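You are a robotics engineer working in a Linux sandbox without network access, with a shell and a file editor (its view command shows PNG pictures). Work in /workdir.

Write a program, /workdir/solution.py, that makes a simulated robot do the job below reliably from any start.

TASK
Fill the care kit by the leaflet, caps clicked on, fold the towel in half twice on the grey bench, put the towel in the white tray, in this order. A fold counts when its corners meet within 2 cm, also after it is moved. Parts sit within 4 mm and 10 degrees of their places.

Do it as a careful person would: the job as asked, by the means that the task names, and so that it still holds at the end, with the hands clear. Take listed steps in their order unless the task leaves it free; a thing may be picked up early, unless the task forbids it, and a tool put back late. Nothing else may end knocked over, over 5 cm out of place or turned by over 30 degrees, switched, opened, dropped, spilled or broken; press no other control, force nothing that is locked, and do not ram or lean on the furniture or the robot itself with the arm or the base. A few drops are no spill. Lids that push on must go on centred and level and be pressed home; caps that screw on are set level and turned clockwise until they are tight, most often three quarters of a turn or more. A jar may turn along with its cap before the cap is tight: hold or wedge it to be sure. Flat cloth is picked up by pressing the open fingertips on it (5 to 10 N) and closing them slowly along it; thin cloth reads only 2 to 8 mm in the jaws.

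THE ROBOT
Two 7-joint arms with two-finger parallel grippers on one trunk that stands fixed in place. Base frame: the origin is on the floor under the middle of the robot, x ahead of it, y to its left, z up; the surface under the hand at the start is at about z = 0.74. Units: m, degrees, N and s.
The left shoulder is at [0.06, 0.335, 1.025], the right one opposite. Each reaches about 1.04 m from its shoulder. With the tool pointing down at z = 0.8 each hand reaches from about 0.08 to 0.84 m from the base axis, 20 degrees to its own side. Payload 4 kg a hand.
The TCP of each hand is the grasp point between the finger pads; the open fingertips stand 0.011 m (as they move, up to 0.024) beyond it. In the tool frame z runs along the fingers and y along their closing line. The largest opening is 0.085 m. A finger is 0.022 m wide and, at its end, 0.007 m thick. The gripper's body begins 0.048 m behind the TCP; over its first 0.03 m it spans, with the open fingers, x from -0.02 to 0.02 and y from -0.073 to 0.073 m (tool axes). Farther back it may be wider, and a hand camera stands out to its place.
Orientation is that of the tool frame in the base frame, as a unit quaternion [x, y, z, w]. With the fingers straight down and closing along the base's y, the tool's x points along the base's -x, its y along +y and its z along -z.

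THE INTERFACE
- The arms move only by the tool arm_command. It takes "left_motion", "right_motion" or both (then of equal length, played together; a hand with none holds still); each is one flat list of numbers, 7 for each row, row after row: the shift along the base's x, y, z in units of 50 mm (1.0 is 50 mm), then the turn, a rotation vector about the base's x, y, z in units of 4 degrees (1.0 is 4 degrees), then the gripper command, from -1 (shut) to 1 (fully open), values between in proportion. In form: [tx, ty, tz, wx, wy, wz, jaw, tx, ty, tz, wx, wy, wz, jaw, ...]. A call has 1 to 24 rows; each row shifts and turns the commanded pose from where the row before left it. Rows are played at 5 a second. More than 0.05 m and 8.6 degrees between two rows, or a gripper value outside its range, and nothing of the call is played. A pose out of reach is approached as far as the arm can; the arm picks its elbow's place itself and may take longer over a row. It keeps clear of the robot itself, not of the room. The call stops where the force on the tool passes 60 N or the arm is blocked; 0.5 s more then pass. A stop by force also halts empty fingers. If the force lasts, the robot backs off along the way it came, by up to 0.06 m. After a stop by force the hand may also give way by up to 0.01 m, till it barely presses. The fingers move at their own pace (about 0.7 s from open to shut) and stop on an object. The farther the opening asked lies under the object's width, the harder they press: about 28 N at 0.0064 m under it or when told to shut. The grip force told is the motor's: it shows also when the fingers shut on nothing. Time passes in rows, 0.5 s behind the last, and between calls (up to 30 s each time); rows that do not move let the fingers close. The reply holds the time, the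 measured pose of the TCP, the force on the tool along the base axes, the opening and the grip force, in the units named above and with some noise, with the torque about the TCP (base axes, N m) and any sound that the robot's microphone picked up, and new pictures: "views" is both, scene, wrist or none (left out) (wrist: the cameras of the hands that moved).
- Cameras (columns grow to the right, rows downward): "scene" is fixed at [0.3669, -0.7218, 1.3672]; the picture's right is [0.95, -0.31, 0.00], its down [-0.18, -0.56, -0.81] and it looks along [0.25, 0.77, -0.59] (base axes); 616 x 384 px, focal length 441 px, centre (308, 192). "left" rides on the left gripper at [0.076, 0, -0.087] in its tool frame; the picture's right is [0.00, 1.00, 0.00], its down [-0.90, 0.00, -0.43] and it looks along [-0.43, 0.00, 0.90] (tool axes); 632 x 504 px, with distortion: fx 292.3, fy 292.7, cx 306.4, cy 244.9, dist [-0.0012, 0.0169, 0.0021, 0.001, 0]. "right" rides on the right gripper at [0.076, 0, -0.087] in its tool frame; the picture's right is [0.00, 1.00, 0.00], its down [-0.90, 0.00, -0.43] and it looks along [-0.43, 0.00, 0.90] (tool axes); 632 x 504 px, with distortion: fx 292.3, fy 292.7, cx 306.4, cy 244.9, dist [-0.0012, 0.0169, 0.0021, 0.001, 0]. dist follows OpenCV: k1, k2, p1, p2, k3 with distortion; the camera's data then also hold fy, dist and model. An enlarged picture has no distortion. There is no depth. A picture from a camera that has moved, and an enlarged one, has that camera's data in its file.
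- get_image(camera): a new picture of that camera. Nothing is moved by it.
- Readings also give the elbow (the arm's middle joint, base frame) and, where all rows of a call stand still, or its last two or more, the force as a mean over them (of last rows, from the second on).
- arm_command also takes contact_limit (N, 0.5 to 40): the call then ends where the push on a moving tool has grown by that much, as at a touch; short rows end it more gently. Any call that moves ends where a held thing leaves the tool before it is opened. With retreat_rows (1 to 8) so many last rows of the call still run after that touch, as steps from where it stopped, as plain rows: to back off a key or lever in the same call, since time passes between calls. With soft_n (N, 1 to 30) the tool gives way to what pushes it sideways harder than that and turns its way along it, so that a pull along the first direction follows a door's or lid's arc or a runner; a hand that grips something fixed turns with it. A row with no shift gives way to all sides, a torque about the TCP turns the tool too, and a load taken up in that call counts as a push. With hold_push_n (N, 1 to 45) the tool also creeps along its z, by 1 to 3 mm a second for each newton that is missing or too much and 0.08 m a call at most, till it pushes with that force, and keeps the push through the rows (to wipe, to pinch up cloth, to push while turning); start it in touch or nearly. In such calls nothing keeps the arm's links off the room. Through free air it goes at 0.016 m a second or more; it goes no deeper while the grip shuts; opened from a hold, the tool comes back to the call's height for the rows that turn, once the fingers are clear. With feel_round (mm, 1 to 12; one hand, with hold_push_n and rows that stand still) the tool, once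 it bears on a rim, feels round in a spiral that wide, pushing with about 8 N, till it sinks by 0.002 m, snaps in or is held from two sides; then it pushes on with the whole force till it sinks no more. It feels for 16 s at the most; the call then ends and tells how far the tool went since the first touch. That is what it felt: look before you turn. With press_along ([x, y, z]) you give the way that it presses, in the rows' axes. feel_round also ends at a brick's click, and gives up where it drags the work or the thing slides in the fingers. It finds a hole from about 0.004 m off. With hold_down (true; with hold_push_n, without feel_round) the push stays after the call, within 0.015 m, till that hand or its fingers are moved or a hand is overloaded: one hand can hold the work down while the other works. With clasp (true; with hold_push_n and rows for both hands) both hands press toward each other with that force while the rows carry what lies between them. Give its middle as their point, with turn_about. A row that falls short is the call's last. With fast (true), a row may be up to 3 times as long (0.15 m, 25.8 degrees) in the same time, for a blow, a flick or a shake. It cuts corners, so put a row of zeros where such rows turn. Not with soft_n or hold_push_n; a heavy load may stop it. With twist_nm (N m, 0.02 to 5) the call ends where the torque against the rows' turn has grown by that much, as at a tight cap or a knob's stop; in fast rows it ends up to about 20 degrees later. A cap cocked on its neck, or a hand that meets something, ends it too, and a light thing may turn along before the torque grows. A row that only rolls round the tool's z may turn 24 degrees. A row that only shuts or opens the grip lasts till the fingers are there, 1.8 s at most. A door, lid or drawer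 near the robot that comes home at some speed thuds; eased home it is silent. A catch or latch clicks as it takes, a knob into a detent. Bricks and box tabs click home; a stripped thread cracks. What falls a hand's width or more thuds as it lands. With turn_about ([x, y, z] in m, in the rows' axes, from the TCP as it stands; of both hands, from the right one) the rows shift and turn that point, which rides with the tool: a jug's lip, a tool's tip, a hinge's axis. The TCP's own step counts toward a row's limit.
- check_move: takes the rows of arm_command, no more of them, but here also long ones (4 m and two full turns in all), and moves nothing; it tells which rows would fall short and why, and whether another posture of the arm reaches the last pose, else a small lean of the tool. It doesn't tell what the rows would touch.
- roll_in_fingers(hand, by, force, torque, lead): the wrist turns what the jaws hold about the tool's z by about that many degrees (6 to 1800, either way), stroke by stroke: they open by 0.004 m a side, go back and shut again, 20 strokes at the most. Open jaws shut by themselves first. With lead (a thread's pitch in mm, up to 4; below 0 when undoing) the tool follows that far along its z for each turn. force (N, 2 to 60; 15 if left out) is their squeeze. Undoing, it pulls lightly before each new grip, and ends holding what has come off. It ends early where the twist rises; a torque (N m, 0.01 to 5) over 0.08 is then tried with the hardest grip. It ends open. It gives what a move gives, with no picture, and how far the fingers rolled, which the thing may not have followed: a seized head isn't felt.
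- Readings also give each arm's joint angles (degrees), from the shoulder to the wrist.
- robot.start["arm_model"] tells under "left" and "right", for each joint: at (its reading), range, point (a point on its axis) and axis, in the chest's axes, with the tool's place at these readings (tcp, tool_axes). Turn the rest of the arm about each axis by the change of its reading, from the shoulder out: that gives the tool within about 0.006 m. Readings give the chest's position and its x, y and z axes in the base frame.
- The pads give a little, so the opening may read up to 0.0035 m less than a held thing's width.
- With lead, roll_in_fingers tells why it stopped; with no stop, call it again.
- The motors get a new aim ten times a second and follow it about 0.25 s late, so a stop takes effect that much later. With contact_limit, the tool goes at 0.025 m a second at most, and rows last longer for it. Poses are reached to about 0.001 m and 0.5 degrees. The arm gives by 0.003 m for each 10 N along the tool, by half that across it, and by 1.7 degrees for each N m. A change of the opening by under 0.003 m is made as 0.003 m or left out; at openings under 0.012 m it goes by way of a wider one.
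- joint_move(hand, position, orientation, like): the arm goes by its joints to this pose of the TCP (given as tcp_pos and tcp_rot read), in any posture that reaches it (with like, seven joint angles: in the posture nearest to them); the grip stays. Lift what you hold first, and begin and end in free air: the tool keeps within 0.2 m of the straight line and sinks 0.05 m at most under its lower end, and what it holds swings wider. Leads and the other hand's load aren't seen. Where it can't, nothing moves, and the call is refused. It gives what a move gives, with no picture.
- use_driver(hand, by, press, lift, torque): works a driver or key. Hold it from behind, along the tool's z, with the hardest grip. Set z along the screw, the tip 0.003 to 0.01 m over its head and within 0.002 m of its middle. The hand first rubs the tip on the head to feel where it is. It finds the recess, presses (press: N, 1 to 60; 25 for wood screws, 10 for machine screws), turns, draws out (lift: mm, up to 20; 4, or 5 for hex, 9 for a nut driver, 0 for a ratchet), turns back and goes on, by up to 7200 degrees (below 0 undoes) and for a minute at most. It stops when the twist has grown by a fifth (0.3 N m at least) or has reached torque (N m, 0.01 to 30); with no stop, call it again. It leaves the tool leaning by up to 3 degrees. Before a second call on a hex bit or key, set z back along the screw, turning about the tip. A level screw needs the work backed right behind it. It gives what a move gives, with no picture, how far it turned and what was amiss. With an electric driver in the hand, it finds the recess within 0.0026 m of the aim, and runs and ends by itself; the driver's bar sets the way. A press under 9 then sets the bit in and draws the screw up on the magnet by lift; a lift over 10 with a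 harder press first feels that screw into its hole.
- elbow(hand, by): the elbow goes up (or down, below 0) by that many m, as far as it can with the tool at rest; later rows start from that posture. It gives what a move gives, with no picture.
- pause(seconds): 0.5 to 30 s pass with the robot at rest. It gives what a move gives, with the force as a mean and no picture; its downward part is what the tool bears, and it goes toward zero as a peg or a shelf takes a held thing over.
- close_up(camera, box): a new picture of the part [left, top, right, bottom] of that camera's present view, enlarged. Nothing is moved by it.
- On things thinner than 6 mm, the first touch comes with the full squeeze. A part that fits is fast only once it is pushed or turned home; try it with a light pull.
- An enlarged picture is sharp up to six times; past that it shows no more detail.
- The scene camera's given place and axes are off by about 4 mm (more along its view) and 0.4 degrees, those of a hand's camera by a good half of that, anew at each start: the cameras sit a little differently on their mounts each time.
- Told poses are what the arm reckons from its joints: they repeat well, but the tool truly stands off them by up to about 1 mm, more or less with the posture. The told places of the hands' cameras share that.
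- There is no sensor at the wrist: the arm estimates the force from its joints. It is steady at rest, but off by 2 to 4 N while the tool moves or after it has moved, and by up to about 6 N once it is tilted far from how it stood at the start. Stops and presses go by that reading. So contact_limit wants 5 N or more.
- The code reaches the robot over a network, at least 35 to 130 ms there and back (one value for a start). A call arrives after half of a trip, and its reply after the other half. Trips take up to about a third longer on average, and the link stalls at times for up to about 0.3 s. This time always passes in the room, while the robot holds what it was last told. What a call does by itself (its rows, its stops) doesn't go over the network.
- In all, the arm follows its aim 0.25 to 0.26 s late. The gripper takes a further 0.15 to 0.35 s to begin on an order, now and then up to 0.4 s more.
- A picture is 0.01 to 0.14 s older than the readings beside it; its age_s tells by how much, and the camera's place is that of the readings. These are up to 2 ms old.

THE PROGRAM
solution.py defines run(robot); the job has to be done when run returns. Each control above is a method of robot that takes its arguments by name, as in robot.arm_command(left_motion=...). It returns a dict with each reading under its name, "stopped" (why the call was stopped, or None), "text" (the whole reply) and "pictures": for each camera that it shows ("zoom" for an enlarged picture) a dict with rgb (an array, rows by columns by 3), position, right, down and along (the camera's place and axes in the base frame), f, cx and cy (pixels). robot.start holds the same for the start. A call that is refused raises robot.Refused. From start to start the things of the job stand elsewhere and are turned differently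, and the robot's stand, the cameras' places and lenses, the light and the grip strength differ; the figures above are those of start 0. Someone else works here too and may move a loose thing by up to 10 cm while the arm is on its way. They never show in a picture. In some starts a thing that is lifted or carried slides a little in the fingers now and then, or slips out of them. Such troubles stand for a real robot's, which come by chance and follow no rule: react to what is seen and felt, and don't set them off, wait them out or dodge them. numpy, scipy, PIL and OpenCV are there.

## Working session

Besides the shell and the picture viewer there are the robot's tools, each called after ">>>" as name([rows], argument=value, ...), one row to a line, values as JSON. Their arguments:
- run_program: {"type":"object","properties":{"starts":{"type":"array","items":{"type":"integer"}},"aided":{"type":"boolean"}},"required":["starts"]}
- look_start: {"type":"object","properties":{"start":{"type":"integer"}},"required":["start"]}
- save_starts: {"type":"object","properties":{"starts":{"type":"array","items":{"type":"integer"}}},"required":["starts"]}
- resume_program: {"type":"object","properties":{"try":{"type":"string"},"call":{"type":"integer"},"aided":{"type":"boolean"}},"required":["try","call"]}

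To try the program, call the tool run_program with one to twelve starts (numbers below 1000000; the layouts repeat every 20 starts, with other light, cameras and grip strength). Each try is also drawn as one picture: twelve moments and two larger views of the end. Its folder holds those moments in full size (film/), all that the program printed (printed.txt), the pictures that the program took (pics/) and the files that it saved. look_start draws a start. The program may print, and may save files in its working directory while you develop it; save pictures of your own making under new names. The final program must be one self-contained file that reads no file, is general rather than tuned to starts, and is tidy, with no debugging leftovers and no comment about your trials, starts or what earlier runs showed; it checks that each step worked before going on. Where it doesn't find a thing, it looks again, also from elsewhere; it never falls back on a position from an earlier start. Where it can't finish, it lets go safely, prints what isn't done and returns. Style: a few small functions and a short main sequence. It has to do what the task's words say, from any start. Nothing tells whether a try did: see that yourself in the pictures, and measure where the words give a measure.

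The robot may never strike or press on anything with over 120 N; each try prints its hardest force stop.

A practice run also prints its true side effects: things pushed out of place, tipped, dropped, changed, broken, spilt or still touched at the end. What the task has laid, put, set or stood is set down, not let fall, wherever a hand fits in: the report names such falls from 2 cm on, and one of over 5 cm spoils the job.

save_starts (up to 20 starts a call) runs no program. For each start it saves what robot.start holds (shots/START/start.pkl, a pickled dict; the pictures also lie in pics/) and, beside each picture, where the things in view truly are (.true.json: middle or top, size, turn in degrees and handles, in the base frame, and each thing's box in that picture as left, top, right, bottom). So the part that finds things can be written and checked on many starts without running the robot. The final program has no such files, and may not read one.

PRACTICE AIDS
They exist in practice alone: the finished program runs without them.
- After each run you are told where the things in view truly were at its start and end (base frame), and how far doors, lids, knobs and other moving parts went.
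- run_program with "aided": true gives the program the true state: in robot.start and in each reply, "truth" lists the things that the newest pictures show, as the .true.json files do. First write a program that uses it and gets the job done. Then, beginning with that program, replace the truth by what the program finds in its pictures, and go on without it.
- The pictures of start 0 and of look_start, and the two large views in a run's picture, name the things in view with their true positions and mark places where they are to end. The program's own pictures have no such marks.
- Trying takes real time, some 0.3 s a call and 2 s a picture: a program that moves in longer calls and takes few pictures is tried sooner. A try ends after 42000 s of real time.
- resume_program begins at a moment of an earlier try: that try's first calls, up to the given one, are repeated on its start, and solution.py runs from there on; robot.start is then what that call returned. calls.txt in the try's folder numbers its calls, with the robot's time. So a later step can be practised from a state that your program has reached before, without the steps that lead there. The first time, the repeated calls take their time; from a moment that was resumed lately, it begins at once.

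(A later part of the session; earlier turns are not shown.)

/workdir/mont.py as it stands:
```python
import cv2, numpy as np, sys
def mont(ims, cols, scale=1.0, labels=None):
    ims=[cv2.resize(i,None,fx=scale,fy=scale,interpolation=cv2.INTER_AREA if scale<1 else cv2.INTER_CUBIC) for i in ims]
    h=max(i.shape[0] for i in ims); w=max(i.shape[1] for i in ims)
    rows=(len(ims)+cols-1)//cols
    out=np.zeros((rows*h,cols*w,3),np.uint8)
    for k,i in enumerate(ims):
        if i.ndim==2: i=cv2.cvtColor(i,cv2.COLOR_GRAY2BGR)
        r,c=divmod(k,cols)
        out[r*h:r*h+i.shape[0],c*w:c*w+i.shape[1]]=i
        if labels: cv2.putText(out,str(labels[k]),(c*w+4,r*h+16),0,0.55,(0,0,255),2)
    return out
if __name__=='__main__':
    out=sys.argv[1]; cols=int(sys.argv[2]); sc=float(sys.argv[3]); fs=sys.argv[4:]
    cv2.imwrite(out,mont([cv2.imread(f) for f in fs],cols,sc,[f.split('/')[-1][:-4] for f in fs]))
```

```bash
cd /workdir && cat t8.py && cat exp_towel4.py && cat dev.py && cat fake.py smoke_towel.py
```

```text
# offline view of the grip choice on the plan views of a run
from sol import *
from dev import *
from mont import mont
run=sys.argv[1]; n=int(sys.argv[2]); ims=[];lab=[]
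for s in map(int,sys.argv[3:]):
    fs=sorted(glob.glob(f'runs/{run}_start{s}/pics/*_left.png')); bx,by=BENCH[s%20]; row=[]; k=-9
    for f in fs[2:]:
        p=loadpic(f); no=int(f.split('/')[-1][:3])
        if p['position'][2]<1.12 or no-k<4: continue
        k=no; plan=Plan([bx-0.2,by+0.45],0.2,0.001,0.744); im=plan.draw(p,p['rgb'][:,:,::-1].copy())
        big=Plan([bx-0.2,by+0.45],0.35,0.001,0.744); pts,area=outline(big,big.draw(p,towel_mask(p))); opts=[]
        for w,a,b in grips(pts,tips(pts)):
            for g in (Grip(a,b,1.),Grip(b,a,-1.)):
                t=abs(g.line()[1]-90)
                if t<115: opts.append((w-0.2*t/90+0.1*g.way,g))
        opts.sort(key=lambda o:-o[0]); px=lambda q:tuple(plan.index(q).astype(int)[::-1].tolist())
        for (w,g),col in zip(opts[:2],((255,0,0),(0,160,0))):
            c,a,sp,inw=g.line(); cv2.line(im,px(c+sp/2*heading(a)),px(c-sp/2*heading(a)),col,3); cv2.line(im,px(c),px(c+0.03*inw),col,2); cv2.circle(im,px(c-sp/2*heading(a)),8,col,2)
        row.append((im,f'{s}:{k} {opts[0][0]:.1f}' if opts else 'none'))
    row=row[:n]; row+=[(np.zeros((401,401,3),np.uint8),'')]*(n-len(row)); ims+=[r[0] for r in row]; lab+=[r[1] for r in row]
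cv2.imwrite('viz/a.png',mont(ims,n,min(1,1500/401/n),lab))
import sys; sys.path.insert(0,'/workdir')
import sol, dev, json
from sol import *
dev.install(sol)
def inspect(tw,hand,corner,out,tag):
    arms=tw.arms
    yaw=bearing(-out); e=easy_yaw(hand,corner); yaw=e+wrap(yaw-e)
    if abs(yaw-e)>140: yaw=e+np.sign(yaw-e)*140
    p=within_reach(hand,view_pose(hand,at_height(corner-out*0.015,BENCH_Z+0.005),0.2,yaw,0,14))
    arms.go(hand,p,step=0.05,rest=1,views='wrist'); shot(tw,hand,corner,out,tag)
def shot(tw,hand,corner,out,tag):
    arms=tw.arms; pic=dev.PICS[hand]
    u,v=project(pic,at_height(corner-out*0.015,BENCH_Z+0.005)); arms.picture(hand,[max(u-100,0),max(v-80,0),min(u+100,632),min(v+80,504)]); dev.snap(arms,tag,hand,corner,out)
def run(robot):
    arms=Arms(robot); s=dev.start_no(); dev.watch(robot,arms); dev.count_pics(robot)
    bx,by=dev.BENCH[s%20]
    tw=Towel(arms,bx-0.396,by+0.6425); centre=dev.truth(robot.start,'towel')['centre'][:2]
    tw.look([0.5,0.12])
    for cycle in range(2):
      try:
        dev.log('CYCLE',cycle)
        corners=tw.spread(centre); centre=tw.spot
        near=tw.first_fold(corners)
        for h in HANDS: shot(tw,h,near[h],unit([-1,SIDE[h]]),'f1')
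        k=(s//2+cycle)%3
        P=tw.second_fold(*[(0.045,35),(0.045,52),(0.03,45)][k]); dev.log('F2 variant',k)
        c=quad(tw.look(P+[0.07,0.07])[0]); tw.note('FOLD2'); dev.log('quad',(c*1000).round().tolist()); P=c[1]; centre=P+[0.07,0.07]
        out=unit(P-c[2]); arms.go('left',pose([0.42,0.55,1.05],180),step=0.05)
        inspect(tw,'right',P,out,'f2')
        k=(s+cycle)%3; dev.log('carry variant',k)
        if k==0: ang=bearing(out); G=P-out*0.028; inward=np.zeros(2); bite=OPEN
        else:
            e=unit(c[3]-P) if k==1 else unit(c[0]-P); inward=across(e)*np.sign(across(e)@-out); ang=bearing(e); bite=0.07; G=P+e*0.022+inward*(bite/2-0.006)
        hold=Hold(['right'],G,ang,0.,G,ang)
        tw.hover(hold,G,ang,bite); tw.pinch(hold,G,ang,inward,bite,4); G=arms.pose['right'][:2].copy()
        tw.carry(hold.poses(G-out*0.01,ang,0.05),hold.poses(G-out*0.12,ang,0.22),speed=0.025); tw.note('carried')
        tw.carry(hold.poses(G-out*0.15,ang,0.19),hold.poses(G-out*0.04,ang,0.05),hold.poses(G,ang,0.008))
        tw.let_go(['right'],0.06)
        shot(tw,'right',P,out,'end')
        tw.look(centre); tw.note('END')
      except Spoilt as e: dev.log('SPOILT',e); tw.put_down()
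      except Failed as e: dev.log('FAILED',e); return
      except robot.Refused as e: dev.log('REFUSED',e); return
import time, json, glob, os, sys, numpy as np, cv2
T0=time.time()
LOG=open('log.txt','a') if 'runs/' in os.getcwd() else sys.stdout
def log(*a):
    print(*a,file=LOG,flush=True)
def truth(r,name,key='centre'):
    for x in r.get('truth') or []:
        if x['name']==name and key in x: return x
def note(self,tag):
    r=self.arms.reply; t=truth(r,'towel')
    log(f"{tag:10s} t{r['t']:.1f} real{time.time()-T0:.0f} stop={str(r['stopped'])[:40]}",*[f"|{h[0]} {np.round(r[h+'_tcp_pos'],3).tolist()} F{r[h+'_force']} w{r[h+'_gripper_width']*1000:.1f}" for h in('left','right')])
    if t: log('     ',(np.array(t['own_corners'])*1000-[0,0,740]).round().astype(int).tolist(),t['lies_open'],t['top_z'])
def loadpic(f):
    d=json.load(open(f[:-4]+'.json')); d={k:(np.array(v) if isinstance(v,list) else v) for k,v in d.items()}
    d['rgb']=cv2.imread(f)[:,:,::-1].copy(); return d
def start_no():
    return int(os.getcwd().split('start')[-1])
BENCH={0:(.748,-.236),1:(.648,-.286),2:(.698,-.336),3:(.748,-.386),4:(.698,-.286),5:(.598,-.336),6:(.748,-.186),7:(.798,-.386),8:(.598,-.336),9:(.748,-.236),10:(.598,-.386),11:(.598,-.386),12:(.598,-.336),13:(.698,-.336),14:(.698,-.286),15:(.648,-.336),16:(.748,-.336),17:(.748,-.236),18:(.648,-.186),19:(.648,-.286)}
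def install(sol):
    sol.print=log
    if hasattr(sol,'Towel'): sol.Towel.note=note
    if hasattr(sol,'Kit'): sol.Kit.note=kitnote
    play=sol.Arms.play
    def p(self,paths,**o):
        why=play(self,paths,**o)
        if why and 'as was asked' not in why:
            log('!!',why,{h:np.round(v[-1],3).tolist() for h,v in paths.items()}); (lambda *a: None)('!!',[l for l in self.reply['text'].split('\n') if not any(k in l for k in('chest','torque','elbow:','grip','tcp_rot'))])
        return why
    sol.Arms.play=p
def watch(robot,arms):
    """log every call with a sound, and things that moved while not held (aided only)"""
    TR={t['name']:t for t in robot.start.get('truth') or [] if 'centre' in t}; HELD={}
    cmd=robot.arm_command; JL=open('joints.jsonl','a')
    def arm_command(**k):
        r=cmd(**k)
        JL.write(json.dumps({'t':r['t'],'stop':r['stopped'],'opt':{a:b for a,b in k.items() if 'motion' not in a},'rows':max(len(v) for a,v in k.items() if 'motion' in a)//7,**{h:{'p':r[h+'_tcp_pos'],'q':r[h+'_tcp_rot'],'j':r[h+'_joint angles'],'e':r[h+'_elbow'],'f':r[h+'_force'],'w':r[h+'_gripper_width']} for h in('left','right') if h+'_motion' in k},'text':r['text'].split('\n')[:2]})+'\n'); JL.flush()
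        snd=[l for l in r['text'].split('\n') if 'heard' in l]
        if snd: log('   ',snd,r['t'])
        for t in r.get('truth') or []:
            if 'centre' not in t or t['name']=='towel': continue
            old=TR.get(t['name']); TR[t['name']]=t; n=t['name']
            rel=np.subtract(t['centre'],r['right_tcp_pos'])
            if np.linalg.norm(rel[:2])<0.012 and r['right_grip_force']>8: TR[n]=None
            elif old and np.linalg.norm(np.subtract(old['centre'],t['centre']))>0.003: log('  MOVED',n,old['centre'],t['centre'],old['yaw'],t['yaw'],t['tilt'],'t',r['t'],'tcp',r['right_tcp_pos'])
        return r
    robot.arm_command=arm_command

def kitnote(self,part,shift):
    import kd,sol
    r=self.arms.reply; a=truth(r,kd.NAMES[part.name])
    if not a: return
    if part.onto: b=np.array(truth(r,kd.NAMES[part.onto])['centre'][:2])
    else: return log('  true tilt',a['tilt'])
    R=sol.rotation(self.arms.pose['right']).inv()
    log('  aimerr',(R.apply(sol.at_height(shift[:2]-(b-a['centre'][:2]),0.))*1000).round(1)[:2].tolist(),a['tilt'])

PICS={}
def count_pics(robot):
    """keep the newest truth, so that pictures can be paired with it"""
    for name in('arm_command','get_image','close_up'):
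        def wrap(f):
            def g(**k):
                r=f(**k)
                if r.get('pictures'): PICS.update(r['pictures']); PICS['truth']=truth(r,'towel') or PICS.get('truth')
                return r
            return g
        setattr(robot,name,wrap(getattr(robot,name)))
def snap(arms,tag,hand,corner,out):
    import pickle
    n=len(glob.glob('snap_*.pkl'))
    pickle.dump(dict(tag=tag,hand=hand,corner=corner,out=out,wide=PICS[hand],zoom=PICS['zoom'],truth=truth(arms.reply,'towel')),open(f'snap_{n:02d}.pkl','wb'))
"""Kinematic stand-in for smoke tests: python3 fake.py START"""
import sys,os,pickle,json,runpy,numpy as np,copy
from scipy.spatial.transform import Rotation as R
class Fake:
    class Refused(Exception): pass
    def __init__(s,n):
        s.start=pickle.load(open(f'/workdir/shots/{n}/start.pkl','rb'))
        s.start['truth']=[t for c in('scene','left','right') for t in json.load(open(f'/workdir/shots/{n}/pics/000_{c}.true.json'))['things']]
        s.r={k:v for k,v in s.start.items() if k!='arm_model'}; s.r['stopped']=None; s.n=0
    def arm_command(s,**k):
        r=dict(s.r); s.n+=1
        for h in('left','right'):
            if h+'_motion' not in k: continue
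            rows=np.array(k[h+'_motion']).reshape(-1,7); assert 1<=len(rows)<=24
            lim=3 if k.get('fast') else 1
            p=np.array(r[h+'_tcp_pos']); q=R.from_quat(r[h+'_tcp_rot'])
            for w in rows:
                assert np.linalg.norm(w[:3])<=lim*1.0001 and np.linalg.norm(w[3:6])*4<=lim*8.6 and abs(w[6])<=1,w
                p=p+w[:3]*.05; q=R.from_rotvec(w[3:6]*4,degrees=True)*q
            r[h+'_tcp_pos']=p.round(4).tolist(); r[h+'_tcp_rot']=q.as_quat().tolist(); r[h+'_gripper_width']=max((w[6]+1)/2*.085,.003)
        r['t']+=len(rows)*.2+.5; s.r=r; return r
    def pause(s,seconds): return s.r
    def elbow(s,**k): return s.r
    def get_image(s,camera): return {'pictures':{camera:s.start['pictures'][camera]},'truth':s.start['truth'],'text':''}
    def close_up(s,camera,box): return {'pictures':{'zoom':s.start['pictures'][camera]},'truth':s.start['truth'],'text':''}
if __name__=='__main__':
    n=int(sys.argv[1]); os.makedirs(f'/tmp/fake_start{n}',exist_ok=True); os.chdir(f'/tmp/fake_start{n}')
    f=Fake(n); runpy.run_path('/workdir/solution.py')['run'](f); print('calls',f.n,'t',f.r['t'])
import sys; sys.path.insert(0,'/workdir'); import os
import numpy as np, fake, sol, dev, exp_towel4 as ex
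from sol import *
for n in (10,7,18,6):
    os.makedirs(f'/tmp/fake_start{n}',exist_ok=True); os.chdir(f'/tmp/fake_start{n}')
    f=fake.Fake(n); dev.LOG=open('/dev/null','w')
    def mask_look(self,centre,real=Towel.look):
        real(self,centre); st=self.__dict__.setdefault('k',0); self.k+=1
        w,h=(0.295,0.295) if st<3 else (0.15,0.3) if st<5 else (0.15,0.15)
        plan=Plan(centre,0.35,0.001,0.74); d=np.abs(plan.points[...,:2]-centre); self.m=(plan,((d[...,0]<w/2)&(d[...,1]<h/2)).astype(float))
        return outline(*self.m)
    if n==10: Towel.look=mask_look; Towel.outline_near=lambda self,h,p: outline(*self.m)[0]; ex.shot=lambda *a:None
    play=Arms.play; worst=[]
    def p(self,paths,**o):
        for h,v in paths.items():
            for q in v:
                L=stretch(h,q)
                if L<0.255 or L>0.722: worst.append((h,q.round(2).tolist(),round(L,3)))
        return play(self,paths,**o)
    Arms.play=p
    sp=Towel.spread; cnt=[0]
    def spread(self,c):
        cnt[0]+=1
        if cnt[0]>1: raise Failed('end')
        return sp(self,c)
    Towel.spread=spread
    ex.run(f); Arms.play=play; Towel.spread=sp
    __import__("builtins").print(n,f.n,round(f.r['t']),len(worst),worst[::max(len(worst)//5,1)])
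```

```bash
cd /workdir && cat tl.py v1.py && ls runs | tail -20 && cat build.sh
```

```text
import sys,re
# compact towel log: python3 tl.py RUN [regex of tags]
run=sys.argv[1]; pat=re.compile(sys.argv[2] if len(sys.argv)>2 else '.')
L=open(f'runs/{run}/log.txt').read().split('\n')
for i,l in enumerate(L):
    if l.startswith('      [[') or l.startswith("!! ['t"): continue
    if not pat.search(l.split(' t')[0] if ' real' in l else l): continue
    if ' real' in l:
        tag=l.split(' t')[0].strip(); t=re.search(r' t([\d.]+) ',l).group(1)
        hs=re.findall(r'\|(\w) (\[[^]]*\]) F\[[^,]*,[^,]*, ([^]]*)\] w([\d.]+)',l)
        o=' '.join(f"{h}({','.join(str(round(float(v)*1000-(740 if k==2 else 0))) for k,v in enumerate(p[1:-1].split(',')))}) F{float(f):.0f} w{w}" for h,p,f,w in hs) if not re.search('look|area|iron|open',tag) else ''
        c=L[i+1].strip().replace(', ',',') if L[i+1].startswith('      [[') else ''
        print(tag,t,o,c)
    else: print(l[:170].replace(', ',','))
from sol import *
from dev import *
from mont import mont
run=sys.argv[1]; n=int(sys.argv[2]); skip=int(sys.argv[3]); ims=[];lab=[]
for s in map(int,sys.argv[4:]):
    fs=sorted(glob.glob(f'runs/{run}_start{s}/pics/*_left.png')); bx,by=BENCH[s%20]; row=[]
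    for f in fs[1:]:
        p=loadpic(f)
        if p['position'][2]<1.1 or (row and np.linalg.norm(p['position']-last)<1e-3 and int(f.split('/')[-1][:3])-k<2): continue
        last=p['position']; k=int(f.split('/')[-1][:3])
        plan=Plan([bx-0.2,by+0.45],0.2,0.001,0.742); row.append((plan.draw(p,p['rgb'][:,:,::-1].copy()),f'{s}:{k}'))
    row=row[skip:][:n] if skip>=0 else row[-n:]
    row+=[(np.zeros((401,401,3),np.uint8),'')]*(n-len(row)); ims+=[r[0] for r in row]; lab+=[r[1] for r in row]
cv2.imwrite('viz/a.png',mont(ims,n,min(1,1500/401/n),lab))
034_start4
034_start7
034_start8
035_start10
036_start10
037_start10
038_start10
039_start7
040_start0
040_start1
040_start10
040_start11
040_start13
040_start18
040_start19
040_start2
040_start5
040_start6
040_start7
040_start8
#!/bin/sh
cd /workdir; cat src/[a-z]_*.py > sol.py
```

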